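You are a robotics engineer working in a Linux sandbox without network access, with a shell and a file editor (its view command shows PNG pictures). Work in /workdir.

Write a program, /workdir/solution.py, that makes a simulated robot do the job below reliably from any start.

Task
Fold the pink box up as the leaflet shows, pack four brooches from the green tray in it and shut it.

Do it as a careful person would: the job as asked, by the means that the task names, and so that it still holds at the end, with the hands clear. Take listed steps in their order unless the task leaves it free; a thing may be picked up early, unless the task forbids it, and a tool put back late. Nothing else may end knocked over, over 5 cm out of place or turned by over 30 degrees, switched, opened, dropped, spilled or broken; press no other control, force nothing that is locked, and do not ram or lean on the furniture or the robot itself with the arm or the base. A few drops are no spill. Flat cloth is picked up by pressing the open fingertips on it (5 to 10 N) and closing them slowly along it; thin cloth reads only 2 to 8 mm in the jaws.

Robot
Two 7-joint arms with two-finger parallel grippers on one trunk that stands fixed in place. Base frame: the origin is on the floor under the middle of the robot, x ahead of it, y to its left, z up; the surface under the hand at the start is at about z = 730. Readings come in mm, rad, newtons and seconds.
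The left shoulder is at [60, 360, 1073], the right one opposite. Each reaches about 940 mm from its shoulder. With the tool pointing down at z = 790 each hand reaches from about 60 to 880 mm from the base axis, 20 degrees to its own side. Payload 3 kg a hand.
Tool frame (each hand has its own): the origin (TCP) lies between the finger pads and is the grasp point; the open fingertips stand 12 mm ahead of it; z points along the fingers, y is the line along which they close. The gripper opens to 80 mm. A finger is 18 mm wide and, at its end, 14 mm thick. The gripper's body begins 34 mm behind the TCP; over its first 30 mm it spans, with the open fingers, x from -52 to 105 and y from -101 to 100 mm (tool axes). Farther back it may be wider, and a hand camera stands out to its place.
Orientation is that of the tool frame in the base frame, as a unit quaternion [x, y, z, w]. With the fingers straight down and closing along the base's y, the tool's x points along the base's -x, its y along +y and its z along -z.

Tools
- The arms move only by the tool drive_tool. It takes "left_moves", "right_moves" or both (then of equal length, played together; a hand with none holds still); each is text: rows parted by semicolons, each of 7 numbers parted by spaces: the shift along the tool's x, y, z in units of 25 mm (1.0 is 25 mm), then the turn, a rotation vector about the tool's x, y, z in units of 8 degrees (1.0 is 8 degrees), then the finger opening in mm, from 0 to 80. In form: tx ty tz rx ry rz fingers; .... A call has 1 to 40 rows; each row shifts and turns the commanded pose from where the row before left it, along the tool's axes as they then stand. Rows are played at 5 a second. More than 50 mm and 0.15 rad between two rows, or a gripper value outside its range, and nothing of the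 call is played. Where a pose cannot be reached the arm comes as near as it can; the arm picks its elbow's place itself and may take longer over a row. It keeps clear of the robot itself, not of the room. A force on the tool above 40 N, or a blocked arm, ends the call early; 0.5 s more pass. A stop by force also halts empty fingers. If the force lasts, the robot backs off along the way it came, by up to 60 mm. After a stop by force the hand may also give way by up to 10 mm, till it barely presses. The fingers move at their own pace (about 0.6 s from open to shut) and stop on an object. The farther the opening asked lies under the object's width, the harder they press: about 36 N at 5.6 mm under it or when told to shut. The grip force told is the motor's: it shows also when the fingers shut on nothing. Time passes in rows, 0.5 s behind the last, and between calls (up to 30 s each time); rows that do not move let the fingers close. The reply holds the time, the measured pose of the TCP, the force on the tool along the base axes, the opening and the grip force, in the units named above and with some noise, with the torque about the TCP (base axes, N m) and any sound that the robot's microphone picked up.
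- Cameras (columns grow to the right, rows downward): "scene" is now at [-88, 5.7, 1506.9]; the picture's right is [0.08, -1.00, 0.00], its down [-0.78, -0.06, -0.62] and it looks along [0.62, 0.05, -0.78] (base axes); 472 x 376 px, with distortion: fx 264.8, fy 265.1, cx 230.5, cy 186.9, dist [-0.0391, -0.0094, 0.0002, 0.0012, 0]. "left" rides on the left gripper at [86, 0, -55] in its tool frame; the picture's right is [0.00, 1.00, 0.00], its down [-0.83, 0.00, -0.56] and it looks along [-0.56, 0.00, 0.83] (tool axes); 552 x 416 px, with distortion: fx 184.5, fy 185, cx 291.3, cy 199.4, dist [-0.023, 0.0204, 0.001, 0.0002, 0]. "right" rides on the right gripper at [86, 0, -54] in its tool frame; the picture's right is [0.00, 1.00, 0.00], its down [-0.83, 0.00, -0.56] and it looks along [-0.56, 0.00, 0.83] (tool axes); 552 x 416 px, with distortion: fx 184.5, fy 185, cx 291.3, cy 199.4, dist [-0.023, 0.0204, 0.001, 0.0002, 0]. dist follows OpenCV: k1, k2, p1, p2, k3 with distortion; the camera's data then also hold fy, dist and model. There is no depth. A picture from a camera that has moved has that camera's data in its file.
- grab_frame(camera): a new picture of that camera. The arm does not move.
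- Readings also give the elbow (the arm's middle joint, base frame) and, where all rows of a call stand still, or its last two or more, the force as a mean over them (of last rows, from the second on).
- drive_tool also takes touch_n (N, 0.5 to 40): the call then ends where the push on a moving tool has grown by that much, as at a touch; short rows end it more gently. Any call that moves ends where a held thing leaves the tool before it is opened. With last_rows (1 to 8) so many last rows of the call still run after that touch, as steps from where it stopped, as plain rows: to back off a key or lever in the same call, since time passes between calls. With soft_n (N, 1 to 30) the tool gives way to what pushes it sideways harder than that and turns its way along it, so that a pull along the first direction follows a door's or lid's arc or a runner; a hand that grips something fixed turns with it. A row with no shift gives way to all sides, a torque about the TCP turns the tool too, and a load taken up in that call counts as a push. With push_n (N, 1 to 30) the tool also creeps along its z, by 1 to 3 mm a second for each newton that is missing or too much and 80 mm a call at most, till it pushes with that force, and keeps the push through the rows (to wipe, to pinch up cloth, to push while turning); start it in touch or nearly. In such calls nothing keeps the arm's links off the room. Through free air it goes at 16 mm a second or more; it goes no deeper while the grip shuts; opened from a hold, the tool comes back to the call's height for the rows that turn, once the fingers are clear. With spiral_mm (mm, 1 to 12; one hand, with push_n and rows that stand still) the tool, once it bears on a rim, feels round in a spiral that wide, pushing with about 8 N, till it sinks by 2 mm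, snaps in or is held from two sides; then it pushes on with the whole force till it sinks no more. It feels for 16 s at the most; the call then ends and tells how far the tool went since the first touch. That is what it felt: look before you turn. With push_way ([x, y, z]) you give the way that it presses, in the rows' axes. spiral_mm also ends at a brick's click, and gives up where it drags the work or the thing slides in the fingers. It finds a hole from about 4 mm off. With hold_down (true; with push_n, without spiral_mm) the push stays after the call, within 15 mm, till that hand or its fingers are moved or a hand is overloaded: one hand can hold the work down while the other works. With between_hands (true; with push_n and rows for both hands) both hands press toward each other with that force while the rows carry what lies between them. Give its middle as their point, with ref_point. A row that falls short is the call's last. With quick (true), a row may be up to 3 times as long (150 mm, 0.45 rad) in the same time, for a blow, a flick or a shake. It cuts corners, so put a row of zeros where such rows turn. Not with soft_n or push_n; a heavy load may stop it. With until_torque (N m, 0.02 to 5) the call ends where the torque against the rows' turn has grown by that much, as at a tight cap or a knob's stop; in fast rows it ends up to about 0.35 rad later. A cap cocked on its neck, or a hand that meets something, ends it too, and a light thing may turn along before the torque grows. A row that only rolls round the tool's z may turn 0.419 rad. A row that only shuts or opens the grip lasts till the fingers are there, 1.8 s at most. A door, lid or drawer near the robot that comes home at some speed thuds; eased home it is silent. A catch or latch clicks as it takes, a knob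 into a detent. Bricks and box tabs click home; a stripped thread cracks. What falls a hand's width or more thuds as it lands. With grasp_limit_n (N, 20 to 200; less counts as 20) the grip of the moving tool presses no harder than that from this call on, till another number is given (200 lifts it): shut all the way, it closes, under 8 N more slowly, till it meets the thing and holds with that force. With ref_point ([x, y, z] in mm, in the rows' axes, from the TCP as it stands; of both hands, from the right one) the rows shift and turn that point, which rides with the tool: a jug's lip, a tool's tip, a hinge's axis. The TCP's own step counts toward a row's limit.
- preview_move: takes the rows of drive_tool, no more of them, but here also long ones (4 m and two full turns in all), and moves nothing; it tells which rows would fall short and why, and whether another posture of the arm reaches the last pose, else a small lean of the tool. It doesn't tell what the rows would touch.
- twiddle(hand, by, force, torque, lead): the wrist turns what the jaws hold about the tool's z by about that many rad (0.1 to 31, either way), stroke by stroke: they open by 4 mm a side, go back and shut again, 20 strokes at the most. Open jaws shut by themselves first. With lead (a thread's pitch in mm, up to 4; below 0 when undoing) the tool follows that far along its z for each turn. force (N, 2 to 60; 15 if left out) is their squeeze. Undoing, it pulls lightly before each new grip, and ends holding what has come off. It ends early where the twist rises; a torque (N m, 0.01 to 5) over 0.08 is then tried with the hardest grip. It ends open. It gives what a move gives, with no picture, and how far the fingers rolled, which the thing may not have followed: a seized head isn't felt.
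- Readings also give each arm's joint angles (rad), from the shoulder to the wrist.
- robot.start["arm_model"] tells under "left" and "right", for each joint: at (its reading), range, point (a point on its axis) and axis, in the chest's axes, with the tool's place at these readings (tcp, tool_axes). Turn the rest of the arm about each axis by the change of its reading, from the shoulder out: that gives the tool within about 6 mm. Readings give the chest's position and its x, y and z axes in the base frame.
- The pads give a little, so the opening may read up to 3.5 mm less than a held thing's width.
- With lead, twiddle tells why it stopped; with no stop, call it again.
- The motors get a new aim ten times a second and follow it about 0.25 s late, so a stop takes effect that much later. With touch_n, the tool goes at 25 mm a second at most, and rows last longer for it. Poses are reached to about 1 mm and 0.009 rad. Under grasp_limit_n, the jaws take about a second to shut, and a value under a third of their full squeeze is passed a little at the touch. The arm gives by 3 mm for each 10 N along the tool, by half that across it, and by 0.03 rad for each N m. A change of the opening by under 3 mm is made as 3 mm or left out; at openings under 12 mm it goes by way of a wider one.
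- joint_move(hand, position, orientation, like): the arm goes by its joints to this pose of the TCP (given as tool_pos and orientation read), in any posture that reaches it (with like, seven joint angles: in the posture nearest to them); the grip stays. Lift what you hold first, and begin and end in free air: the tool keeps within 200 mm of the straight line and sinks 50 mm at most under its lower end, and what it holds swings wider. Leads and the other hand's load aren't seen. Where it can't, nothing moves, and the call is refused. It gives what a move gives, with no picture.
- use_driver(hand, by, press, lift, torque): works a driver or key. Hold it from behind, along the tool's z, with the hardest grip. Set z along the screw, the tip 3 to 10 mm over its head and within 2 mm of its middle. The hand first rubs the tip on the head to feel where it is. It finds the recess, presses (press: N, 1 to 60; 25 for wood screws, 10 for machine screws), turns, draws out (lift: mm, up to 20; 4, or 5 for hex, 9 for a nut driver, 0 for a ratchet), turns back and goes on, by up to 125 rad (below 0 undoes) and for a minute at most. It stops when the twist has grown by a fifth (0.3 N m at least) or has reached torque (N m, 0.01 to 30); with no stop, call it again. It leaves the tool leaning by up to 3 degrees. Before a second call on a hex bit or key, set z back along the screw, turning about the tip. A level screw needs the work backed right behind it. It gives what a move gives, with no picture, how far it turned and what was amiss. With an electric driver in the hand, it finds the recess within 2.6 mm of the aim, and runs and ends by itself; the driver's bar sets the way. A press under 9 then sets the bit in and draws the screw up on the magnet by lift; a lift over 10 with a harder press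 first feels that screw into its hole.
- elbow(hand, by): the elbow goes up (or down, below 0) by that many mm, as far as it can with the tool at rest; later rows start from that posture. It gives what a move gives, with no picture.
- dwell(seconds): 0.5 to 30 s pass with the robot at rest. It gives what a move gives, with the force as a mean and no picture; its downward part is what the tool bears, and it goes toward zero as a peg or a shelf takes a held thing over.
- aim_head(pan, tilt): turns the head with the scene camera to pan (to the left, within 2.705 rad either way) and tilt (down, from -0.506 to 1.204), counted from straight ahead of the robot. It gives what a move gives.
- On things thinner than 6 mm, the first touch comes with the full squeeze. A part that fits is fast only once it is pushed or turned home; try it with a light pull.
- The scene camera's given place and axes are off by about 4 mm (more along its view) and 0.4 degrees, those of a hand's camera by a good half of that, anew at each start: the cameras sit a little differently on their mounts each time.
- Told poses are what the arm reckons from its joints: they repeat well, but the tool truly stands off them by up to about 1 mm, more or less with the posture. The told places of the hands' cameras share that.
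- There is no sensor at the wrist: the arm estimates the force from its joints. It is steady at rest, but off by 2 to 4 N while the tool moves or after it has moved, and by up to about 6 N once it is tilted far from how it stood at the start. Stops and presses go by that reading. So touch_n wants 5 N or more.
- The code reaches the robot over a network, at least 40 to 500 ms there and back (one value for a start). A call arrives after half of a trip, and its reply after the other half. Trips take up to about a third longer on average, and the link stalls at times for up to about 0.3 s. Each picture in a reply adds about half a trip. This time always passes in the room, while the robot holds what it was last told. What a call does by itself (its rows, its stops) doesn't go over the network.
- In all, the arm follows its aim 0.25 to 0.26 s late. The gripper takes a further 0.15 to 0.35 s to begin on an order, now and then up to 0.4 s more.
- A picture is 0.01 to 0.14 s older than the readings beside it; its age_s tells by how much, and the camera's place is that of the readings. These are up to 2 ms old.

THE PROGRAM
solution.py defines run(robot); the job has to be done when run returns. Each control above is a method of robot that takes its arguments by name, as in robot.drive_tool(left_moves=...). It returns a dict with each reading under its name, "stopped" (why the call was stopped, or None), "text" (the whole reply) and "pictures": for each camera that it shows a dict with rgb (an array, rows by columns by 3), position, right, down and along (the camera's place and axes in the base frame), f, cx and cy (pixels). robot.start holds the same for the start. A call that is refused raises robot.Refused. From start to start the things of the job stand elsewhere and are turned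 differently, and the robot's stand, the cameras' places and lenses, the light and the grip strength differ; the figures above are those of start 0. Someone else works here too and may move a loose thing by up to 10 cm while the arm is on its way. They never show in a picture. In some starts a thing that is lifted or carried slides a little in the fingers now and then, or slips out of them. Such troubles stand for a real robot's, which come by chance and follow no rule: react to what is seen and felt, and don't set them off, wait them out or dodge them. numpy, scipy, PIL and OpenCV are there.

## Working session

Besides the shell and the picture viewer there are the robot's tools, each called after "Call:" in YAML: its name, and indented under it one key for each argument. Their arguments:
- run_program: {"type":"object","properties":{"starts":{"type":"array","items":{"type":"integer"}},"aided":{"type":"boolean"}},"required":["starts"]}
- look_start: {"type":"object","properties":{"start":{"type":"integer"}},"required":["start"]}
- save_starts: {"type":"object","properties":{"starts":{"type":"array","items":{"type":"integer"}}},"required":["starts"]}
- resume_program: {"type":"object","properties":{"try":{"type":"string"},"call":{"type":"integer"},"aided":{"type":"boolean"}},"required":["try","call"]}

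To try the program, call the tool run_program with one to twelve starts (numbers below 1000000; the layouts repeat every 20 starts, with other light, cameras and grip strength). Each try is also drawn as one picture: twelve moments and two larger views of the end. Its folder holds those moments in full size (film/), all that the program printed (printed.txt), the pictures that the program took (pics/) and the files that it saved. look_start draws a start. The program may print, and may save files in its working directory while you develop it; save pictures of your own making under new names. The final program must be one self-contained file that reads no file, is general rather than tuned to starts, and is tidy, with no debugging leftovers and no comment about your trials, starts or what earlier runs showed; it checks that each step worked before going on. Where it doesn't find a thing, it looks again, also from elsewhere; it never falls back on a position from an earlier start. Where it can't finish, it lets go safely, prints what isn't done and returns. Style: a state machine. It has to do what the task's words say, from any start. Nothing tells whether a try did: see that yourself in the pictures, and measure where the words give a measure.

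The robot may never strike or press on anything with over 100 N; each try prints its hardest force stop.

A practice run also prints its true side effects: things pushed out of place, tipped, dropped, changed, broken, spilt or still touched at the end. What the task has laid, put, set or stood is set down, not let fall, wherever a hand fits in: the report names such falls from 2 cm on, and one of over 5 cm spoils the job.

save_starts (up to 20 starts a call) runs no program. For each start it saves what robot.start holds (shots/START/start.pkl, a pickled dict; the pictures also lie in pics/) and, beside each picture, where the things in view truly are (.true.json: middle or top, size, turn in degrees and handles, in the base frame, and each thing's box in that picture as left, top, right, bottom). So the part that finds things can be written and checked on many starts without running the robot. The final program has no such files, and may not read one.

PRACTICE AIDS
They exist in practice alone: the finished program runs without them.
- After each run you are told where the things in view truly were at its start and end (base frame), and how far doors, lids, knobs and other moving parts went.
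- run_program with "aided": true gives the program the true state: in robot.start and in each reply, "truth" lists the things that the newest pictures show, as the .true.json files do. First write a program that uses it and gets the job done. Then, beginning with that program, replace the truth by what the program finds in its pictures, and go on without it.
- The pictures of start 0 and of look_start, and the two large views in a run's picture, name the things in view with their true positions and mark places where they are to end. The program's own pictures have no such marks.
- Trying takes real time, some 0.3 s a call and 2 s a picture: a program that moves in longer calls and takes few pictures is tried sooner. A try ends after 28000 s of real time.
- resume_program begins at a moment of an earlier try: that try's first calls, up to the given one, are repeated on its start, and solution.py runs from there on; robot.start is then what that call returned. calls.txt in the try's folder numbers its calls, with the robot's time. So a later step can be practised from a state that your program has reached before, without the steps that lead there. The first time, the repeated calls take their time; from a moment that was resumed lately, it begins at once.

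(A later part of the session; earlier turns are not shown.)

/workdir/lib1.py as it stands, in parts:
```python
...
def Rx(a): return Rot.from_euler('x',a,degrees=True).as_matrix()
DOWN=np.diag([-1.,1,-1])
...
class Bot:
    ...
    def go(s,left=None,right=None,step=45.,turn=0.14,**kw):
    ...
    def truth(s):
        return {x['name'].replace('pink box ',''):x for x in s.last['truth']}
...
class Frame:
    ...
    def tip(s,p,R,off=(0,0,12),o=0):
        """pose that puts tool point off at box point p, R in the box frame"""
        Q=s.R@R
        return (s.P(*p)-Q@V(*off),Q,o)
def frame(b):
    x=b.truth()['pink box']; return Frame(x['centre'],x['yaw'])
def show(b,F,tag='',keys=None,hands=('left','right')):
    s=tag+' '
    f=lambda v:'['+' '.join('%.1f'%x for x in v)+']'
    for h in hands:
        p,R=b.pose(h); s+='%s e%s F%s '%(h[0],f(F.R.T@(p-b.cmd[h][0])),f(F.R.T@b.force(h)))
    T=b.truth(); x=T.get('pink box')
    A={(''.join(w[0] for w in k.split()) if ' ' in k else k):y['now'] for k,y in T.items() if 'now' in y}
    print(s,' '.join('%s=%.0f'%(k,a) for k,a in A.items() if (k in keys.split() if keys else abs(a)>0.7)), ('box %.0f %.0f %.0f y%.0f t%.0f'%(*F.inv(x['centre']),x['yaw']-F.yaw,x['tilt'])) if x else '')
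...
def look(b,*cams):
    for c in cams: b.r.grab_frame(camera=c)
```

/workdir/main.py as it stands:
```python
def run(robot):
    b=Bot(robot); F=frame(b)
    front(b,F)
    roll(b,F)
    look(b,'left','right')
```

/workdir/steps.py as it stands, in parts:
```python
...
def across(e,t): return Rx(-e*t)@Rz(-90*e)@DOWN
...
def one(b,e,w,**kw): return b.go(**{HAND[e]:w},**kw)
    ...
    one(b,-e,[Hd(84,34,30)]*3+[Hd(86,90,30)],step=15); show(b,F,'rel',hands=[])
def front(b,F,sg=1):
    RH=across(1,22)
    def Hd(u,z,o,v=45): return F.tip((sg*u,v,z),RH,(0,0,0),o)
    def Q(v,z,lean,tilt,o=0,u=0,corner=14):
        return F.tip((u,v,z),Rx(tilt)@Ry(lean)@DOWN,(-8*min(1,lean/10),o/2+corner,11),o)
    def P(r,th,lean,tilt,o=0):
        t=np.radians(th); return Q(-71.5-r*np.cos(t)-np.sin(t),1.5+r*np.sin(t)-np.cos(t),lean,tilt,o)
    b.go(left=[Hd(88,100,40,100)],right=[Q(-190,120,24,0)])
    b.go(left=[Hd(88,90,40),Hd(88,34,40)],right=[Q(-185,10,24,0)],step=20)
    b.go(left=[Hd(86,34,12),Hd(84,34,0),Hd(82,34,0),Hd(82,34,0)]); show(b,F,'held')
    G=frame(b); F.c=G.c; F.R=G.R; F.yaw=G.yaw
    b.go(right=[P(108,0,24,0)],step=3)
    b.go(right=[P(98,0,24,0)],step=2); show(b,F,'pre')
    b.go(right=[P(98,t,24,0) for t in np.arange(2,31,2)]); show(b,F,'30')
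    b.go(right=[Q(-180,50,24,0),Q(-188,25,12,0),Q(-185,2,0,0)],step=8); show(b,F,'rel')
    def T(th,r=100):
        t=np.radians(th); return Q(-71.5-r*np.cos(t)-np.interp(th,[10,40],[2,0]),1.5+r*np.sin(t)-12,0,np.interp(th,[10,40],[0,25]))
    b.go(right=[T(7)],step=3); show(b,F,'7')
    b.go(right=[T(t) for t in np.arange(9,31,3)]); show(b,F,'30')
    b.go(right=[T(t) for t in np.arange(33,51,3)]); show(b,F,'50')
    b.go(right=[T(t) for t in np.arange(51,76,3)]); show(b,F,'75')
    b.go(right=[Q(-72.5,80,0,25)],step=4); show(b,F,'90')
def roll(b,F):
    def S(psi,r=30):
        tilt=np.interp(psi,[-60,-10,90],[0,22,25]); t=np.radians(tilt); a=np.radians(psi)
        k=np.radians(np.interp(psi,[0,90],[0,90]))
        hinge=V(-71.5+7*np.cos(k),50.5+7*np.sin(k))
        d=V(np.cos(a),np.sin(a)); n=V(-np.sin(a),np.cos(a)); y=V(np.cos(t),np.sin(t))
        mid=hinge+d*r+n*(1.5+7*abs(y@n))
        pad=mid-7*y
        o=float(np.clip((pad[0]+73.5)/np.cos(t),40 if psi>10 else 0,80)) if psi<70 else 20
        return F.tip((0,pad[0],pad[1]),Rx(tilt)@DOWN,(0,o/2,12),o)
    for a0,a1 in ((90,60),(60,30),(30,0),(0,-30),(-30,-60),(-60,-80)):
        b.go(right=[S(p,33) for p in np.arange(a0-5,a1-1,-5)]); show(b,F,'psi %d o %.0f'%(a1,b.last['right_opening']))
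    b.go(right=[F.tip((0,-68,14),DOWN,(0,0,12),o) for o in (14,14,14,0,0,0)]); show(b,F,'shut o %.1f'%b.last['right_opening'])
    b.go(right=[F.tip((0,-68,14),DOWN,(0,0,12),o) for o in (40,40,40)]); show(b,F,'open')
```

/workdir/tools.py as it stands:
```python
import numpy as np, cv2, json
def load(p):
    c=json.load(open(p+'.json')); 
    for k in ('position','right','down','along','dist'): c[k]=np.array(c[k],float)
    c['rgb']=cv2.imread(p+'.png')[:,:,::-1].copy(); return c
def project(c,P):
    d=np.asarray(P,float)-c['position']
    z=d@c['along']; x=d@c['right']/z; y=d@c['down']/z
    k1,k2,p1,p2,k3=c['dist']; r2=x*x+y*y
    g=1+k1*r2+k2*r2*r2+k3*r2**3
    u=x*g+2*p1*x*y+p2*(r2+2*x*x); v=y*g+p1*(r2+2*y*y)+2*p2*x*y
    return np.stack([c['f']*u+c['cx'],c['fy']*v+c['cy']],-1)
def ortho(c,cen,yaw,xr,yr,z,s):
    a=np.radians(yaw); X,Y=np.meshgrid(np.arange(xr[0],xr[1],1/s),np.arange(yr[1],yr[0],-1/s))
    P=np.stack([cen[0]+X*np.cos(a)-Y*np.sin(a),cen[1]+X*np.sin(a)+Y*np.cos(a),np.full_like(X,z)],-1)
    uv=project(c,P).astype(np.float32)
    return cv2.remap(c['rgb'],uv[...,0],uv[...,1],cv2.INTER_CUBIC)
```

Call:
resume_program:
  try: "runs/016_start17"
  call: 45
  aided: true

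```text
start 17: the program ran to its end; ended at 152 s after 22 calls; force stops 0; side effects: brooch box right side is still touched; picture: runs/018_start17/film.png
truly, at the start (base frame, mm): pink box middle [526.0, 114.0, 731.0], turned -5.0 degrees; brooch middle [626.0, -287.0, 746.0], turned 38.0 degrees; pink box inside top [526.0, 115.0, 733.0], turned -5.0 degrees; brooch middle [676.0, -232.0, 746.0], turned -42.0 degrees; brooch middle [570.0, -237.0, 746.0], turned 78.0 degrees; brooch middle [620.0, -181.0, 746.0], turned -2.0 degrees; green tray middle [623.0, -234.0, 735.0], turned 138.0 degrees; pink box right side middle [631.0, 104.0, 731.0], turned to -0.0 degrees (shut 90.0, open 0.0); box leaflet middle [878.0, 152.0, 863.0], turned -95.0 degrees; pink box right back ear middle [640.0, 199.0, 731.0], turned to 0.0 degrees (shut 90.0, open 0.0); pink box right front ear middle [622.0, 7.0, 731.0], turned to -0.0 degrees (shut 90.0, open 0.0); pink box back wall middle [534.0, 210.0, 731.0], turned to -0.0 degrees (shut 90.0, open 0.0); pink box right lid wing middle [638.0, 294.0, 731.0], turned to 0.0 degrees (shut 90.0, open 0.0); pink box front wall middle [517.0, 18.0, 731.0], turned to -0.0 degrees (shut 90.0, open 0.0); pink box wall top middle [514.0, -10.0, 731.0], turned to -0.0 degrees (shut 90.0, open 0.0); pink box lid middle [543.0, 300.0, 731.0], turned to 0.0 degrees (shut 90.0, open 0.0)
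truly, at the end (base frame, mm): pink box middle [531.0, 114.0, 731.0], turned -4.0 degrees; brooch middle [626.0, -287.0, 746.0], turned 38.0 degrees; pink box inside top [531.0, 116.0, 733.0], turned -4.0 degrees; brooch middle [676.0, -232.0, 746.0], turned -42.0 degrees; brooch middle [570.0, -237.0, 746.0], turned 78.0 degrees; brooch middle [620.0, -181.0, 746.0], turned -2.0 degrees; pink box front wall middle [524.0, 18.0, 732.0], turned to -0.0 degrees (shut 90.0, open 0.0); pink box right back ear middle [591.0, 187.0, 756.0], turned to 73.3 degrees (shut 90.0, open 0.0); pink box right side middle [612.0, 109.0, 756.0], turned to 89.9 degrees (shut 90.0, open 0.0); pink box right front ear middle [579.0, 35.0, 756.0], turned to 74.2 degrees (shut 90.0, open 0.0); pink box wall top middle [522.0, -9.0, 732.0], turned to 3.6 degrees (shut 90.0, open 0.0); pink box left front ear middle [462.0, 42.0, 764.0], turned to 73.7 degrees (shut 90.0, open 0.0); pink box inner wall middle [521.0, -37.0, 733.0], turned to -1.5 degrees (shut 90.0, open 0.0); pink box back wall middle [537.0, 211.0, 731.0], turned to 0.0 degrees (shut 90.0, open 0.0); pink box left side middle [441.0, 120.0, 755.0], turned to 69.4 degrees (shut 90.0, open 0.0); pink box left back ear middle [470.0, 194.0, 764.0], turned to 74.3 degrees (shut 90.0, open 0.0)
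truly, parts that move: pink box right side turns from 90 (shut) to 0 (open) degrees: -0 at the start, -0 to 90.2 on the way, 89.9 at the end; pink box right back ear turns from 90 (shut) to 0 (open) degrees: 0 at the start, 0 to 73.3 on the way, 73.3 at the end; pink box right front ear turns from 90 (shut) to 0 (open) degrees: -0 at the start, -0 to 74.2 on the way, 74.2 at the end; pink box back wall turns from 90 (shut) to 0 (open) degrees: -0 at the start, -0 to 0.5 on the way, 0 at the end; pink box right lid wing turns from 90 (shut) to 0 (open) degrees: 0 at the start, 0 to 0.4 on the way, 0.3 at the end; pink box front wall turns from 90 (shut) to 0 (open) degrees: -0 at the start, -0 to 13.9 on the way, -0 at the end; pink box wall top turns from 90 (shut) to 0 (open) degrees: -0 at the start, -0.3 to 14.3 on the way, 3.6 at the end; pink box lid turns from 90 (shut) to 0 (open) degrees: 0 at the start, 0 to 0 on the way, 0 at the end
held l e[0.7 -0.1 1.8] F[1.8 1.2 3.3] r e[-0.6 -0.5 0.3] F[0.7 1.1 0.2]  rbe=73 rs=90 rfe=73 lfe=74 lbe=74 box 1 0 2 y0 t0
pre l e[0.1 0.9 1.7] F[1.5 3.1 2.7] r e[-0.4 -1.8 1.1] F[1.1 -7.1 4.2]  rbe=73 rs=90 rfe=73 lfe=74 lbe=74 box -0 2 2 y0 t0
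30 l e[0.6 1.9 2.1] F[2.7 3.2 3.1] r e[-1.2 -0.3 -0.6] F[-0.3 -3.7 -1.3]  iw=13 rbe=73 rs=88 wt=14 fw=14 lfe=74 rfe=74 lbe=74 box -1 2 2 y0 t0
rel l e[-0.0 -0.2 1.9] F[2.0 1.6 3.7] r e[-0.3 -0.7 -0.5] F[0.5 -0.2 0.0]  rbe=73 rs=90 rfe=74 lfe=74 lbe=74 box -1 1 1 y0 t0
7 l e[-0.0 -0.2 1.9] F[1.8 1.5 4.0] r e[-0.0 -0.9 0.0] F[1.0 -1.1 -0.4]  rbe=73 rs=90 rfe=74 lfe=74 lbe=74 box -1 -0 1 y0 t0
30 l e[1.0 2.7 1.7] F[4.1 5.3 1.8] r e[0.3 -1.8 0.6] F[-0.6 -6.1 0.9]  iw=11 rbe=73 rs=90 wt=12 fw=10 rfe=74 lfe=74 lbe=74 box -0 3 1 y0 t0
50 l e[-0.0 -0.2 1.6] F[2.2 1.8 2.2] r e[-0.0 -0.1 0.0] F[-0.3 -1.7 0.6]  rbe=73 rs=90 iw=-2 wt=4 rfe=74 lfe=74 lbe=74 box -1 1 2 y0 t0
75 l e[-0.0 -0.2 1.5] F[1.3 1.7 3.6] r e[-0.3 -0.6 -0.2] F[-1.1 -1.4 -0.8]  rbe=73 rs=90 wt=4 rfe=74 lfe=74 iw=-2 lbe=74 box -1 -0 1 y0 t0
90 l e[-0.0 -0.2 1.5] F[1.1 1.8 4.3] r e[-0.8 -0.0 -0.4] F[-0.9 -0.6 0.6]  rbe=73 rs=90 rfe=74 lfe=74 wt=4 iw=-2 ls=69 lbe=74 box -1 -0 1 y0 t0
psi 60 o 40 l e[-0.0 -0.1 1.5] F[1.4 1.7 2.3] r e[-0.3 0.1 0.1] F[-0.8 -1.5 0.0]  rbe=73 rs=90 rfe=74 lfe=74 wt=4 iw=-2 ls=69 lbe=74 box 0 0 2 y0 t0
psi 30 o 40 l e[-0.0 -0.1 1.5] F[1.5 1.4 3.3] r e[-0.5 0.2 -0.2] F[0.3 -1.4 -0.1]  rbe=73 rs=90 rfe=74 lfe=74 wt=4 iw=-2 ls=69 lbe=74 box 0 0 1 y0 t0
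psi 0 o 37 l e[-0.0 0.0 1.5] F[1.4 1.6 4.0] r e[-0.5 0.0 -0.2] F[-1.5 -0.8 -0.8]  rbe=73 rs=90 rfe=74 lfe=74 wt=4 iw=-2 ls=69 lbe=74 box 0 0 1 y0 t0
psi -30 o 34 l e[-0.0 0.0 1.5] F[1.5 1.5 3.6] r e[-0.9 0.3 -0.6] F[0.6 -0.2 -0.4]  rbe=73 rs=90 rfe=74 lfe=74 wt=4 iw=-2 ls=69 lbe=74 box 0 0 1 y0 t0
psi -60 o 24 l e[-0.0 0.0 1.5] F[1.2 2.0 3.5] r e[-0.6 0.2 1.0] F[0.9 -0.9 0.2]  rbe=73 rs=90 rfe=74 lfe=74 wt=4 iw=-2 ls=69 lbe=74 box 0 0 1 y0 t0
psi -80 o 16 l e[-0.0 0.0 1.5] F[1.2 1.6 4.0] r e[-0.5 1.0 0.7] F[0.6 -0.6 0.3]  rbe=73 rs=90 rfe=74 lfe=74 wt=4 iw=-2 ls=69 lbe=74 box 0 0 1 y0 t0
shut o 0.0 l e[-0.0 0.0 1.5] F[1.3 1.6 3.6] r e[-0.6 0.7 1.0] F[1.4 -0.9 0.1]  rbe=73 rs=90 rfe=74 wt=4 lfe=74 iw=-2 ls=69 lbe=74 box 0 0 1 y0 t0
open l e[-0.0 0.0 1.5] F[1.3 2.0 3.5] r e[-0.6 0.7 1.1] F[1.4 -0.8 0.0]  rbe=73 rs=90 rfe=74 wt=4 lfe=74 iw=-2 ls=69 lbe=74 box 0 0 1 y0 t0
```

```bash
cd /workdir; python3 - <<'E'
s=open('steps.py').read()
a=s.index("def front")
b=s.index("def roll")
s=s[:a]+'''def front(b,F,sg=1,U=42):
    RH=across(1,22)
    def Hd(u,z,o,v=40): return F.tip((sg*u,v,z),RH,(0,0,0),o)
    def Q(v,z,tilt,o=0): return F.tip((U,v,z),Rx(tilt)@DOWN,(0,o/2+14,12),o)
    def T(th,r=103):
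        t=np.radians(th); return Q(-71.5-r*np.cos(t)-np.interp(th,[10,40],[1,0]),1.5+r*np.sin(t)-12,np.interp(th,[10,40],[5,25]))
    b.go(left=[Hd(88,100,40,100)],right=[Q(-195,120,5)])
    b.go(left=[Hd(88,90,40),Hd(88,34,40)],right=[Q(-190,15,5)],step=20)
    b.go(left=[Hd(86,34,12),Hd(84,34,0),Hd(82,34,0),Hd(82,34,0)]); show(b,F,'held')
    b.go(left=[Hd(82,54,0)],right=[Q(-186,4,5)],step=5); show(b,F,'up')
    print(b.truth().get('inner wall'))
    b.go(right=[T(8)],step=3); show(b,F,'8')
    b.go(left=[Hd(82,z,0) for z in np.linspace(52,33,8)],right=[T(t) for t in np.arange(9,31,3)]); show(b,F,'30')
    b.go(right=[T(t) for t in np.arange(33,51,3)]); show(b,F,'50')
    b.go(right=[T(t) for t in np.arange(51,76,3)]); show(b,F,'75')
    b.go(right=[Q(-72.5,82,25)],step=4); show(b,F,'90')
'''+s[b:].replace("F.tip((0,","F.tip((42,")
open('steps.py','w').write(s)
E
cat lib1.py steps.py main.py > solution.py
```

```text
(no output)
```

Call:
resume_program:
  try: "runs/016_start17"
  call: 45
  aided: true

```text
start 17: the program ran to its end; ended at 141 s after 19 calls; force stops 1, the hardest at 43 N; side effects: brooch box inner is still touched; brooch box right side is still touched; picture: runs/019_start17/film.png
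truly, at the start (base frame, mm): pink box middle [526.0, 114.0, 731.0], turned -5.0 degrees; brooch middle [626.0, -287.0, 746.0], turned 38.0 degrees; pink box inside top [526.0, 115.0, 733.0], turned -5.0 degrees; brooch middle [676.0, -232.0, 746.0], turned -42.0 degrees; brooch middle [570.0, -237.0, 746.0], turned 78.0 degrees; brooch middle [620.0, -181.0, 746.0], turned -2.0 degrees; green tray middle [623.0, -234.0, 735.0], turned 138.0 degrees; pink box right side middle [631.0, 104.0, 731.0], turned to -0.0 degrees (shut 90.0, open 0.0); box leaflet middle [878.0, 152.0, 863.0], turned -95.0 degrees; pink box right back ear middle [640.0, 199.0, 731.0], turned to 0.0 degrees (shut 90.0, open 0.0); pink box right front ear middle [622.0, 7.0, 731.0], turned to -0.0 degrees (shut 90.0, open 0.0); pink box back wall middle [534.0, 210.0, 731.0], turned to -0.0 degrees (shut 90.0, open 0.0); pink box right lid wing middle [638.0, 294.0, 731.0], turned to 0.0 degrees (shut 90.0, open 0.0); pink box front wall middle [517.0, 18.0, 731.0], turned to -0.0 degrees (shut 90.0, open 0.0); pink box wall top middle [514.0, -10.0, 731.0], turned to -0.0 degrees (shut 90.0, open 0.0); pink box lid middle [543.0, 300.0, 731.0], turned to 0.0 degrees (shut 90.0, open 0.0)
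truly, at the end (base frame, mm): pink box middle [532.0, 115.0, 731.0], turned -4.0 degrees; brooch middle [626.0, -287.0, 746.0], turned 38.0 degrees; pink box inside top [532.0, 117.0, 733.0], turned -4.0 degrees; brooch middle [676.0, -232.0, 746.0], turned -42.0 degrees; brooch middle [570.0, -237.0, 746.0], turned 78.0 degrees; brooch middle [620.0, -181.0, 746.0], turned -2.0 degrees; pink box right front ear middle [579.0, 43.0, 756.0], turned to 90.0 degrees (shut 90.0, open 0.0); pink box right side middle [613.0, 109.0, 756.0], turned to 90.0 degrees (shut 90.0, open 0.0); pink box wall top middle [527.0, 47.0, 781.0], turned to 83.6 degrees (shut 90.0, open 0.0); pink box right back ear middle [592.0, 187.0, 756.0], turned to 73.3 degrees (shut 90.0, open 0.0); pink box inner wall middle [529.0, 75.0, 780.0], turned to 7.7 degrees (shut 90.0, open 0.0); pink box front wall middle [527.0, 44.0, 756.0], turned to 90.5 degrees (shut 90.0, open 0.0); pink box left front ear middle [472.0, 64.0, 757.0], turned to 116.6 degrees (shut 90.0, open 0.0); pink box back wall middle [539.0, 211.0, 731.0], turned to 0.0 degrees (shut 90.0, open 0.0); pink box left side middle [450.0, 121.0, 756.0], turned to 88.8 degrees (shut 90.0, open 0.0); pink box left back ear middle [482.0, 194.0, 757.0], turned to 74.2 degrees (shut 90.0, open 0.0)
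truly, parts that move: pink box right side turns from 90 (shut) to 0 (open) degrees: -0 at the start, -0 to 90.4 on the way, 90 at the end; pink box right back ear turns from 90 (shut) to 0 (open) degrees: 0 at the start, 0 to 73.3 on the way, 73.3 at the end; pink box right front ear turns from 90 (shut) to 0 (open) degrees: -0 at the start, -0 to 91.4 on the way, 90 at the end; pink box back wall turns from 90 (shut) to 0 (open) degrees: -0 at the start, -0 to 1.4 on the way, 0 at the end; pink box right lid wing turns from 90 (shut) to 0 (open) degrees: 0 at the start, 0 to 0.3 on the way, 0.2 at the end; pink box front wall turns from 90 (shut) to 0 (open) degrees: -0 at the start, -0 to 90.7 on the way, 90.5 at the end; pink box wall top turns from 90 (shut) to 0 (open) degrees: -0 at the start, -0 to 84.2 on the way, 83.6 at the end; pink box lid turns from 90 (shut) to 0 (open) degrees: 0 at the start, 0 to 0 on the way, 0 at the end
 -0.1]  rs=84 rbe=73 rfe=73 lbe=74 lfe=74 box 1 1 12 y0 t6
30 l e[0.8 -0.4 3.5] F[0.3 0.9 6.2] r e[-0.7 -0.2 0.4] F[0.3 -1.4 -1.9]  rs=88 rbe=73 iw=11 wt=12 fw=14 rfe=74 bw=1 lfe=74 lbe=74 box 0 0 3 y0 t1
50 l e[1.3 0.2 3.7] F[1.9 1.6 5.4] r e[-1.0 0.1 -0.1] F[-1.1 -3.3 -3.3]  rs=86 rbe=73 iw=14 wt=24 rfe=75 fw=23 bw=1 lfe=74 lbe=74 box 0 0 3 y0 t1
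75 l e[0.2 -0.5 2.8] F[-0.2 1.9 5.6] r e[-0.8 0.2 0.7] F[-0.7 -2.6 2.1]  rs=90 rbe=73 iw=10 wt=26 rfe=88 fw=57 lfe=74 lbe=74 box 1 1 1 y0 t0
90 l e[0.2 -0.6 2.8] F[-1.1 2.3 6.1] r e[-0.1 1.0 0.9] F[0.5 -2.8 1.8]  rs=90 iw=6 rbe=73 wt=22 rfe=89 fw=79 lfe=84 lbe=74 box 1 1 1 y0 t0
psi 60 o 39 l e[0.5 -0.9 2.9] F[-1.0 2.6 5.5] r e[-0.8 -0.1 0.0] F[0.1 -2.4 -0.3]  rs=90 rbe=73 iw=7 wt=22 rfe=90 fw=90 lfe=98 lbe=74 box 1 0 2 y0 t0
psi 30 o 39 l e[0.7 -0.3 2.8] F[-0.1 2.6 5.3] r e[-0.6 -0.9 0.6] F[-0.9 -5.7 2.2]  rs=90 wt=47 rbe=73 iw=12 rfe=90 fw=91 lfe=110 lbe=74 box 1 1 2 y0 t0
psi 0 o 40 l e[0.7 -0.1 2.8] F[0.2 3.4 4.7] r e[0.3 0.4 4.0] F[-1.8 -4.9 8.9]  rfe=91 rs=90 wt=72 rbe=73 iw=12 fw=91 lfe=125 ls=82 lbe=74 box 1 1 1 y0 t0
psi -30 o 36 l e[0.7 -0.2 2.8] F[1.3 2.4 3.7] r e[0.4 2.3 11.1] F[-3.8 -4.5 20.0]  rfe=90 rs=90 wt=84 iw=11 rbe=73 fw=90 lfe=126 ls=92 lbe=74 box 1 1 1 y0 t0
SHORT right 22.3
psi -60 o 34 l e[0.7 -0.1 2.7] F[2.5 2.6 2.0] r e[0.0 0.0 0.0] F[-9.6 -5.1 36.0]  rfe=90 rs=90 wt=84 iw=12 rbe=73 fw=90 lfe=126 ls=92 lbe=74 box 1 1 1 y0 t0
SHORT right 29.7
STOPPED 
  >> right hand out of reach, approached as far as the arm can: row 1 (row 1: the arm would meet the other arm; short by 24.0 mm and 0.105 rad)
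psi -80 o 34 l e[0.7 -0.1 2.7] F[2.2 2.9 2.8] r e[0.0 0.0 0.0] F[-9.2 -4.9 36.0]  rfe=90 rs=90 wt=84 iw=12 rbe=73 fw=90 lfe=126 ls=92 lbe=74 box 1 1 1 y0 t0
SHORT right 35.7
STOPPED 
  >> right hand out of reach, approached as far as the arm can: row 1 (row 1: the arm would meet the other arm; short by 33.0 mm and 0.105 rad)
shut o 34.2 l e[0.7 -0.1 2.7] F[2.0 2.7 2.4] r e[0.0 0.0 0.0] F[-7.6 -3.4 38.8]  rfe=90 rs=90 wt=84 iw=12 rbe=73 fw=90 lfe=125 ls=92 lbe=74 box 1 1 1 y0 t0
SHORT right 38.3
STOPPED stopped in row 2 (right hand): the force on the tool passed its limit at 43 N (the readings are from after the
  >> right hand out of reach, approached as far as the arm can: row 1 (row 1: the arm would meet the other arm; short by 36.0 mm and 0.105 rad)
open l e[1.7 -0.1 2.8] F[-0.3 1.8 1.5] r e[0.0 0.0 0.0] F[-0.1 -0.2 4.0]  rfe=90 rs=90 wt=84 rbe=73 iw=8 fw=90 lfe=117 ls=89 lbe=74 box 2 1 1 y0 t0
```

```bash
cd /workdir; cat w/maps.py | head -30; python3 - <<'E'
from tools import *
c=load('runs/002_start0/pics/010_left')
import json
t=[x for x in json.load(open('shots/0/pics/000_scene.true.json'))['things'] if x['name']=='pink box'][0]; print(t)
s=4
im=ortho(c,t['centre'],t['yaw'],(-150,150),(-190,150),733,s).copy()
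for x in range(-140,150,20):
    cv2.line(im,(int((x+150)*s),0),(int((x+150)*s),8),(0,0,255)); cv2.putText(im,str(x),(int((x+150)*s)-10,20),0,0.4,(0,0,255))
for y in range(-180,150,20):
    cv2.line(im,(0,int((150-y)*s)),(8,int((150-y)*s)),(0,0,255)); cv2.putText(im,str(y),(10,int((150-y)*s)+4),0,0.4,(0,0,255))
cv2.imwrite('w/o.png',im[:,:,::-1])
E
```

```text
import sys; sys.path.insert(0,'/workdir')
from tools import *
ims=[]
for i in range(20):
    c=load('shots/%d/pics/000_scene'%i); s=0.3
    Y,X=np.meshgrid(np.arange(800,-400,-1/s),np.arange(1000,250,-1/s))
    uv=project(c,np.stack([X,Y,730+0*X],-1)).astype(np.float32)
    im=cv2.remap(c['rgb'],uv[...,0],uv[...,1],cv2.INTER_CUBIC)
    im=np.clip(im*(140/im.mean()),0,255).astype(np.uint8)
    for x in range(300,1000,100):
        for y in range(-400,800,100): cv2.circle(im,(int((800-y)*s),int((1000-x)*s)),1,(0,0,255) if y else (255,0,0),-1)
        cv2.putText(im,str(x),(0,int((1000-x)*s)+3),0,0.3,(0,0,255))
    cv2.putText(im,str(i),(330,15),0,0.5,(0,0,0),2)
    ims.append(im)
cv2.imwrite('w/o.png',np.vstack([np.hstack(ims[r*4:r*4+4]) for r in range(5)])[:,:,::-1])
{'name': 'pink box', 'centre': [476.0, 255.0, 731.0], 'size': [163.0, 143.0, 3.0], 'yaw': 5.0, 'tilt': 0, 'foot_top_z': [730.0, 733.0], 'box': [152, 177, 195, 213]}
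```

View /workdir/w/o.png

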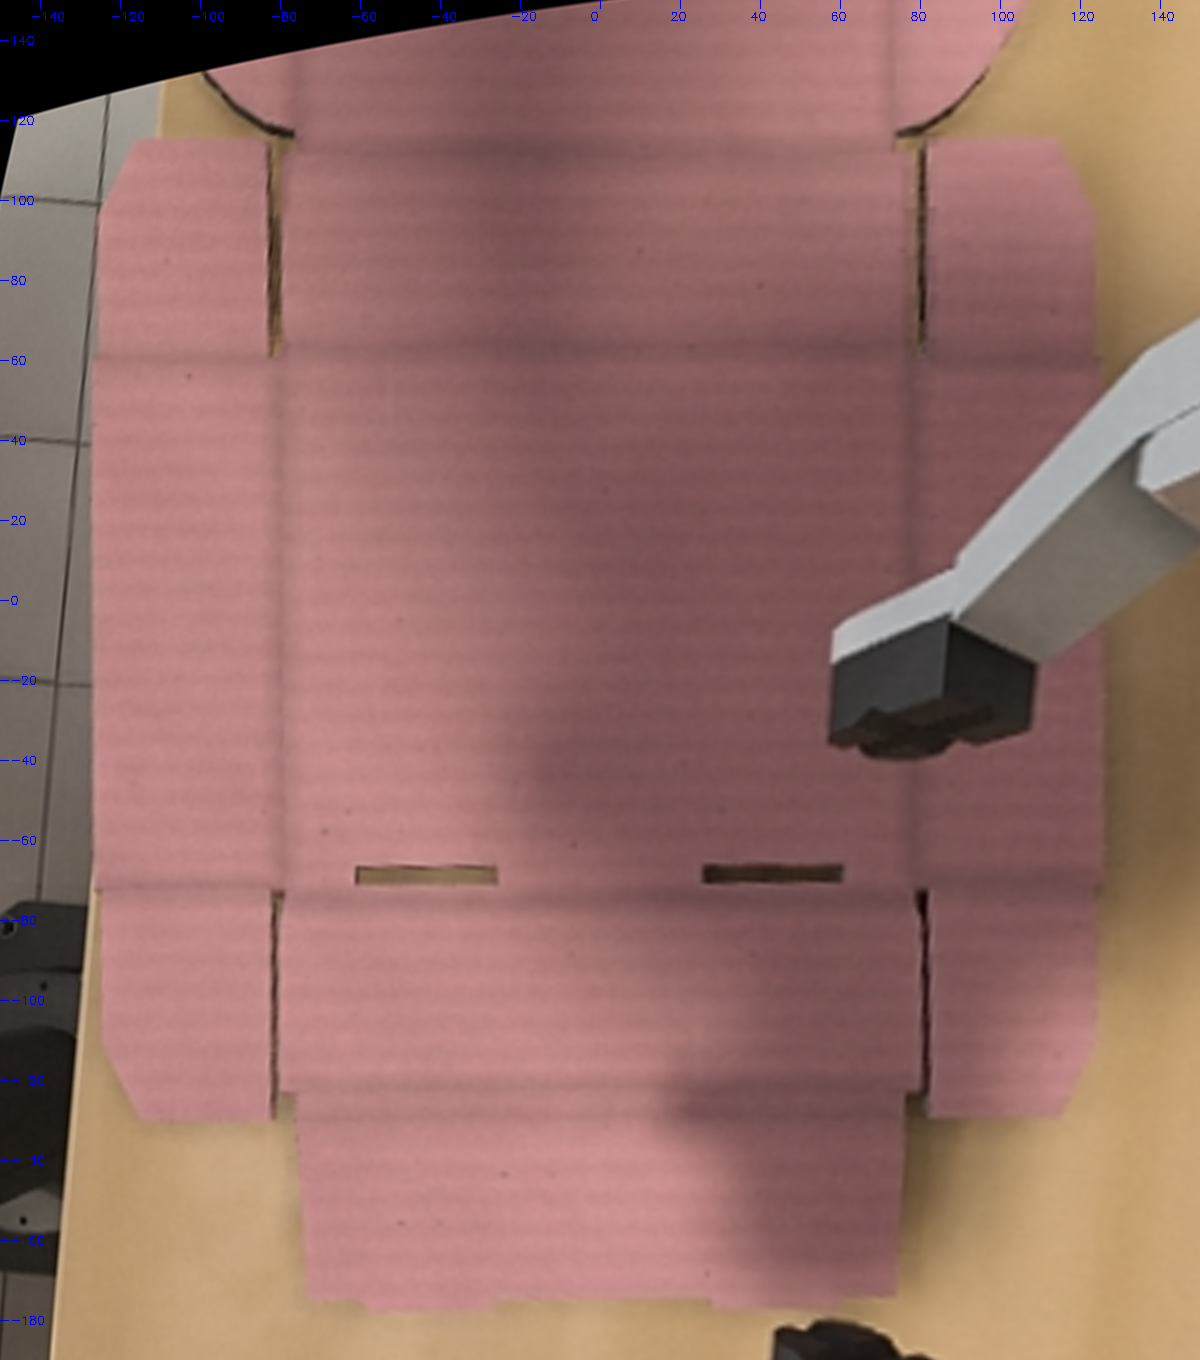

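```bash
cd /workdir; python3 -c "
import cv2,numpy as np,glob
fs=sorted(glob.glob('runs/019*/pics/*.png')); print(fs)
ims=[cv2.resize(cv2.imread(f),None,fx=1.5,fy=1.5) for f in fs[-2:]]
cv2.imwrite('w/o2.png',np.hstack(ims))"
```

```text
['runs/019_start17/pics/083_left.png', 'runs/019_start17/pics/084_right.png']
```

View /workdir/w/o2.png

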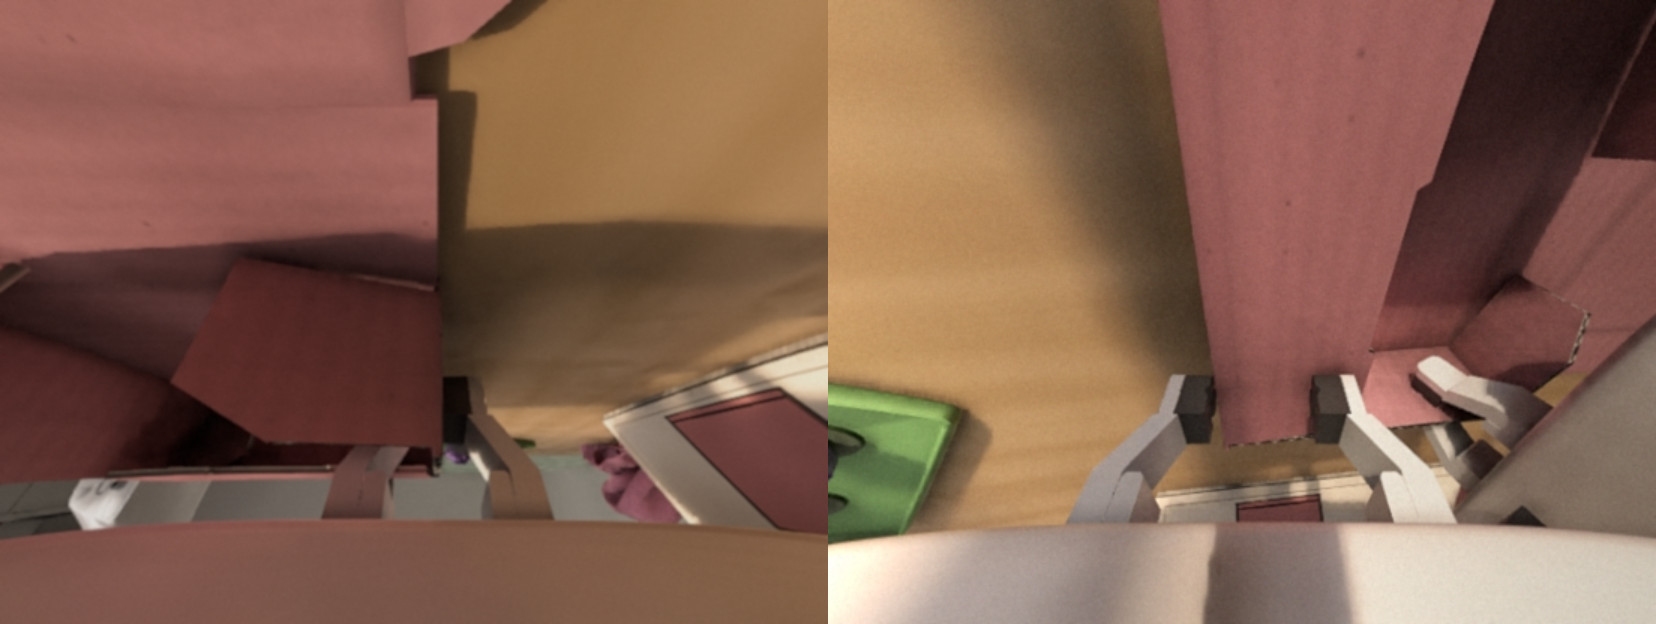

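```bash
cd /workdir; grep -H -E "^(top|1[0-9][0-9]|  rel)" runs/0{08,09,10,11,12,13,14,16}*/printed.txt | cut -c1-200 | grep -v "^.*130 l" | head -50
```

```text
runs/008_start17/printed.txt:  rel  rs=7 lbe=1 box -1 -1 1 y-1 t0
runs/008_start17/printed.txt:  rel  rs=7 lbe=1 box -1 -1 1 y-1 t0
runs/008_start17/printed.txt:  rel  rs=7 lbe=1 box -1 -1 1 y-1 t0
runs/008_start17/printed.txt:  rel  rs=7 lbe=1 box -1 -1 1 y-1 t0
runs/008_start17/printed.txt:  rel  rs=7 lbe=1 box -1 -1 1 y-1 t0
runs/009_start17/printed.txt:top 80 l e[0.1 -0.4 0.4] F[0.7 1.8 0.2]  ls=1 box 2 0 1 y-1 t0
runs/009_start17/printed.txt:  rel  ls=1 box 2 0 1 y-1 t0
runs/009_start17/printed.txt:top 100 l e[0.0 0.0 0.0] F[1.1 1.2 -2.6]  ls=1 box 2 0 1 y-1 t0
runs/009_start17/printed.txt:  rel  ls=1 box 2 1 1 y-1 t0
runs/009_start17/printed.txt:top 110 l e[0.1 1.4 0.1] F[0.3 2.1 -1.8]  ls=1 box 2 1 1 y-1 t0
runs/009_start17/printed.txt:  rel  ls=1 box 2 1 1 y-1 t0
runs/009_start17/printed.txt:top 120 l e[0.1 0.8 -0.2] F[-0.8 2.0 -1.3]  ls=1 box 2 1 1 y-1 t0
runs/009_start17/printed.txt:  rel  ls=1 box 2 1 1 y-1 t0
runs/009_start17/printed.txt:top 120 r e[2.0 -3.3 -2.5] F[0.6 0.8 -0.2]  ls=1 box 2 -1 1 y-1 t0
runs/009_start17/printed.txt:  rel  ls=1 box 2 -1 1 y-1 t0
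runs/010_start17/printed.txt:top 90 l e[-6.8 -0.1 2.0] F[-0.3 0.8 -0.6]   box 1 1 1 y0 t0
runs/010_start17/printed.txt:  rel   box 1 1 1 y0 t0
runs/010_start17/printed.txt:top 110 l e[-6.0 -0.3 2.2] F[-0.7 2.4 0.5]   box 1 1 1 y0 t0
runs/010_start17/printed.txt:  rel   box 1 1 1 y0 t0
runs/010_start17/printed.txt:top 120 l e[-6.8 -1.0 2.2] F[-1.5 2.4 0.2]   box 1 1 1 y0 t0
runs/010_start17/printed.txt:  rel   box 1 1 1 y0 t0
runs/010_start17/printed.txt:top 120 r e[0.6 -0.9 0.2] F[1.6 0.4 0.2]   box 2 -1 1 y-1 t0
runs/010_start17/printed.txt:  rel   box 2 -1 1 y-1 t0
runs/011_start17/printed.txt:top r e[-2.5 -0.5 2.5] F[-6.2 -4.6 3.9]  ls=64 box 2 0 1 y0 t0
runs/011_start17/printed.txt:top r e[0.0 0.0 0.0] F[-0.9 0.1 -0.8]  ls=29 box 1 0 1 y0 t0
runs/011_start17/printed.txt:top 90 r e[0.0 0.0 0.0] F[0.6 0.8 -0.3]  ls=29 box 1 0 1 y0 t0
runs/011_start17/printed.txt:top 110 r e[0.3 -0.7 0.2] F[1.2 -0.4 1.3]  ls=29 box 1 0 1 y0 t0
runs/011_start17/printed.txt:top 120 r e[-0.6 -0.5 -0.1] F[0.8 -0.2 -0.6]  ls=29 box 1 0 1 y0 t0
runs/011_start17/printed.txt:top 115 r e[0.1 -0.7 0.4] F[1.1 -0.0 0.2]  ls=22 box 23 0 2 y1 t0
runs/012_start17/printed.txt:top 90 r e[-1.4 0.7 2.2] F[-4.0 0.1 2.6]  ls=83 box 3 0 1 y0 t0
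runs/012_start17/printed.txt:  rel  ls=40 box 3 0 1 y1 t0
runs/012_start17/printed.txt:top 105 r e[-1.1 0.2 0.9] F[-0.1 -0.7 -0.5]  ls=39 box 3 0 1 y1 t0
runs/012_start17/printed.txt:  rel  ls=35 box 3 0 1 y1 t0
runs/012_start17/printed.txt:top 120 r e[-1.2 0.1 0.7] F[-0.8 -1.1 -0.4]  ls=35 box 3 0 1 y1 t0
runs/012_start17/printed.txt:  rel  ls=35 box 3 0 1 y1 t0
runs/012_start17/printed.txt:top 135 r e[-1.2 0.0 0.6] F[-0.9 -0.4 0.3]  ls=35 box 3 0 1 y1 t0
runs/012_start17/printed.txt:  rel  ls=35 box 3 0 1 y1 t0
runs/012_start17/printed.txt:top 150 r e[-1.1 0.4 0.9] F[0.2 -0.7 0.2]  ls=35 box 3 0 1 y1 t0
runs/012_start17/printed.txt:  rel  ls=35 box 3 0 1 y1 t0
runs/012_start17/printed.txt:top 165 r e[-0.7 -0.2 0.8] F[-1.0 -1.6 0.9]  ls=35 box 3 0 1 y1 t0
runs/012_start17/printed.txt:  rel  ls=35 box 3 0 1 y1 t0
runs/013_start17/printed.txt:top 90 r e[-1.1 0.3 0.7] F[-3.1 -2.2 1.6]  ls=84 box 2 0 1 y0 t0
runs/013_start17/printed.txt:  rel  ls=41 box 3 0 1 y0 t0
runs/013_start17/printed.txt:top 105 r e[-2.1 0.8 0.8] F[-3.4 -1.8 0.8]  ls=95 box 3 0 1 y0 t0
runs/013_start17/printed.txt:  rel  ls=47 box 3 0 1 y1 t0
runs/013_start17/printed.txt:top 120 r e[-1.3 0.8 1.3] F[-2.9 -0.4 4.7]  ls=111 box 3 0 1 y1 t0
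runs/013_start17/printed.txt:  rel  ls=55 box 3 0 1 y1 t0
runs/013_start17/printed.txt:top 135 r e[-1.5 0.4 1.5] F[-1.2 -0.4 4.9]  ls=126 box 3 0 1 y1 t0
runs/013_start17/printed.txt:  rel  ls=64 box 3 0 1 y1 t0
runs/013_start17/printed.txt:top 150 r e[-2.8 1.1 2.7] F[-5.1 -3.0 9.1]  lfe=-4 ls=137 lbe=-4 box 3 0 1 y1 t0
```

```bash
cd /workdir; cat runs/013*/printed.txt | cut -c1-200 | sed -n 1,40p;  grep -E "^(pre|60|top|  rel)" runs/016*/printed.txt | head -8
```

```text
top 90 r e[-1.1 0.3 0.7] F[-3.1 -2.2 1.6]  ls=84 box 2 0 1 y0 t0
  rel  ls=41 box 3 0 1 y0 t0
top 105 r e[-2.1 0.8 0.8] F[-3.4 -1.8 0.8]  ls=95 box 3 0 1 y0 t0
  rel  ls=47 box 3 0 1 y1 t0
top 120 r e[-1.3 0.8 1.3] F[-2.9 -0.4 4.7]  ls=111 box 3 0 1 y1 t0
  rel  ls=55 box 3 0 1 y1 t0
top 135 r e[-1.5 0.4 1.5] F[-1.2 -0.4 4.9]  ls=126 box 3 0 1 y1 t0
  rel  ls=64 box 3 0 1 y1 t0
top 150 r e[-2.8 1.1 2.7] F[-5.1 -3.0 9.1]  lfe=-4 ls=137 lbe=-4 box 3 0 1 y1 t0
  rel  ls=71 box 3 0 1 y1 t0
top 165 r e[-3.8 1.5 6.4] F[-6.7 -3.2 18.1]  lfe=-18 ls=144 lbe=-18 box 3 0 1 y1 t0
  rel  lfe=-8 ls=78 lbe=-8 box 3 0 1 y1 t0
pre l e[2.5 -0.2 8.0] F[-3.6 -1.8 20.3] r e[-1.5 -0.0 -0.7] F[-5.1 -1.0 0.2]   box 2 0 1 y0 t0
60 r e[-1.5 -0.3 0.4] F[-6.5 -2.4 1.9]  ls=55 box 3 0 1 y0 t0
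top r e[0.5 0.3 2.7] F[-1.9 -2.5 6.8]  lfe=-2 ls=136 lbe=-2 box 3 0 1 y0 t0
  rel  lfe=-1 ls=69 lbe=-1 box 3 0 1 y0 t0
pre l e[2.7 0.0 1.5] F[8.8 0.1 -0.2] r e[0.8 0.1 8.0] F[-4.1 -3.3 15.8]  ls=69 lfe=-1 lbe=-1 box 0 0 1 y0 t0
60 l e[2.6 1.2 1.8] F[7.4 2.5 1.5]  rs=55 ls=69 lfe=-1 lbe=-1 box -0 1 1 y1 t0
top l e[2.4 -0.3 3.7] F[3.0 1.0 2.9]  rs=134 ls=69 lfe=-1 lbe=-1 box -0 1 1 y1 t0
  rel  ls=69 rs=69 lfe=-1 lbe=-1 box -0 1 1 y1 t0
```

```bash
cd /workdir; cat > main.py <<'E'
def run(robot):
    b=Bot(robot); F=frame(b)
    sg=e=-1
    RR=across(e,24); off=(8,-14*sg*e,11)
    def Q(u,z,v): return F.tip((sg*u,e*v,z),RR,off)
    def P(r,th,v=55,dz=0):
        t=np.radians(th)
        return Q(81.5+r*np.cos(t)+np.sin(t),1.5+r*np.sin(t)-np.cos(t)+dz,v)
    one(b,e,[P(37,t,62) for t in (130,120,110,100)]+[P(44,100)],step=8)
    for top in (150,160,170,180,190):
        one(b,e,[P(44,t) for t in np.arange(100,top+1,5)]); show(b,F,'top %d'%top)
        if b.last['stopped']: break
        one(b,e,[P(44,t) for t in np.arange(top,99,-10)]+[P(44,100),P(44,80),P(44,60)]); show(b,F,'  rel',hands=[])
    one(b,e,[Q(120,50,62)],step=8); show(b,F,'  rel',hands=[])
    look(b,'left','right')
E
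cat lib1.py steps.py main.py > solution.py
```

```text
(no output)
```

Call:
resume_program:
  try: "runs/016_start17"
  call: 7
  aided: true

```text
start 17: the program ran to its end; ended at 50 s after 11 calls; force stops 1, the hardest at 42 N; side effects: brooch box is still touched; picture: runs/020_start17/film.png
truly, at the start (base frame, mm): pink box middle [526.0, 114.0, 731.0], turned -5.0 degrees; brooch middle [626.0, -287.0, 746.0], turned 38.0 degrees; pink box inside top [526.0, 115.0, 733.0], turned -5.0 degrees; brooch middle [676.0, -232.0, 746.0], turned -42.0 degrees; brooch middle [570.0, -237.0, 746.0], turned 78.0 degrees; brooch middle [620.0, -181.0, 746.0], turned -2.0 degrees; green tray middle [623.0, -234.0, 735.0], turned 138.0 degrees; pink box right side middle [631.0, 104.0, 731.0], turned to -0.0 degrees (shut 90.0, open 0.0); box leaflet middle [878.0, 152.0, 863.0], turned -95.0 degrees; pink box right back ear middle [640.0, 199.0, 731.0], turned to 0.0 degrees (shut 90.0, open 0.0); pink box right front ear middle [622.0, 7.0, 731.0], turned to -0.0 degrees (shut 90.0, open 0.0); pink box back wall middle [534.0, 210.0, 731.0], turned to -0.0 degrees (shut 90.0, open 0.0); pink box right lid wing middle [638.0, 294.0, 731.0], turned to 0.0 degrees (shut 90.0, open 0.0); pink box front wall middle [517.0, 18.0, 731.0], turned to -0.0 degrees (shut 90.0, open 0.0); pink box wall top middle [514.0, -10.0, 731.0], turned to -0.0 degrees (shut 90.0, open 0.0); pink box lid middle [543.0, 300.0, 731.0], turned to 0.0 degrees (shut 90.0, open 0.0)
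truly, at the end (base frame, mm): pink box middle [532.0, 114.0, 731.0], turned -4.0 degrees; brooch middle [626.0, -287.0, 746.0], turned 38.0 degrees; pink box inside top [532.0, 116.0, 733.0], turned -4.0 degrees; brooch middle [676.0, -232.0, 746.0], turned -42.0 degrees; brooch middle [570.0, -237.0, 746.0], turned 78.0 degrees; brooch middle [620.0, -181.0, 746.0], turned -2.0 degrees; pink box left front ear middle [428.0, 29.0, 756.0], turned to -34.9 degrees (shut 90.0, open 0.0); pink box back wall middle [539.0, 210.0, 731.0], turned to 0.0 degrees (shut 90.0, open 0.0); pink box right side middle [638.0, 106.0, 732.0], turned to 0.2 degrees (shut 90.0, open 0.0); pink box left side middle [451.0, 120.0, 756.0], turned to 91.0 degrees (shut 90.0, open 0.0); pink box right back ear middle [645.0, 202.0, 732.0], turned to 0.2 degrees (shut 90.0, open 0.0); pink box front wall middle [525.0, 18.0, 732.0], turned to 0.1 degrees (shut 90.0, open 0.0); pink box left back ear middle [441.0, 211.0, 756.0], turned to -37.3 degrees (shut 90.0, open 0.0); pink box right front ear middle [631.0, 9.0, 732.0], turned to -0.0 degrees (shut 90.0, open 0.0); pink box wall top middle [523.0, -10.0, 732.0], turned to -0.0 degrees (shut 90.0, open 0.0); pink box lid middle [546.0, 301.0, 732.0], turned to -0.0 degrees (shut 90.0, open 0.0)
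truly, parts that move: pink box right side turns from 90 (shut) to 0 (open) degrees: -0 at the start, -0 to 0.2 on the way, 0.2 at the end; pink box right back ear turns from 90 (shut) to 0 (open) degrees: 0 at the start, 0 to 0.2 on the way, 0.2 at the end; pink box right front ear turns from 90 (shut) to 0 (open) degrees: -0 at the start, -0 to -0 on the way, -0 at the end; pink box back wall turns from 90 (shut) to 0 (open) degrees: -0 at the start, -0 to 0.1 on the way, 0 at the end; pink box right lid wing turns from 90 (shut) to 0 (open) degrees: 0 at the start, 0 to 0 on the way, 0 at the end; pink box front wall turns from 90 (shut) to 0 (open) degrees: -0 at the start, -0 to 0.1 on the way, 0.1 at the end; pink box wall top turns from 90 (shut) to 0 (open) degrees: -0 at the start, -0 to -0 on the way, -0 at the end; pink box lid turns from 90 (shut) to 0 (open) degrees: 0 at the start, -0.1 to 0 on the way, -0 at the end
top 150 l e[0.5 0.3 0.0] F[0.9 0.3 18.7] r e[-3.2 -0.6 0.5] F[-11.6 -4.3 9.7]  lfe=-18 ls=144 lbe=-18 box 0 0 1 y0 t0
  rel  lfe=-7 ls=77 lbe=-7 box 1 0 1 y0 t0
top 160 l e[0.8 0.4 0.0] F[1.9 1.1 18.5] r e[-3.0 -0.1 3.0] F[-13.0 -5.8 15.2]  lfe=-35 ls=149 lbe=-35 box 1 0 1 y0 t0
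  rel  lfe=-23 ls=83 lbe=-23 box 1 0 1 y0 t0
top 170 l e[0.9 0.5 0.0] F[2.4 0.8 18.5] r e[-2.8 -0.1 4.3] F[-11.9 -4.5 20.1]  lfe=-67 ls=160 lbe=-73 box 1 0 1 y0 t0
  rel  lfe=-32 ls=88 lbe=-35 box 1 0 1 y0 t0
SHORT right 14.4
STOPPED stopped in row 17 (right hand): the force on the tool passed its limit at 42 N (the readings are from after th
top 180 l e[1.8 1.1 1.3] F[0.4 2.7 5.6] r e[0.0 0.0 0.0] F[-4.2 -1.6 9.2]  lfe=-69 ls=158 lbe=-71 box 3 0 1 y1 t0
  rel  lfe=-35 ls=91 lbe=-37 box 3 0 1 y1 t0
```

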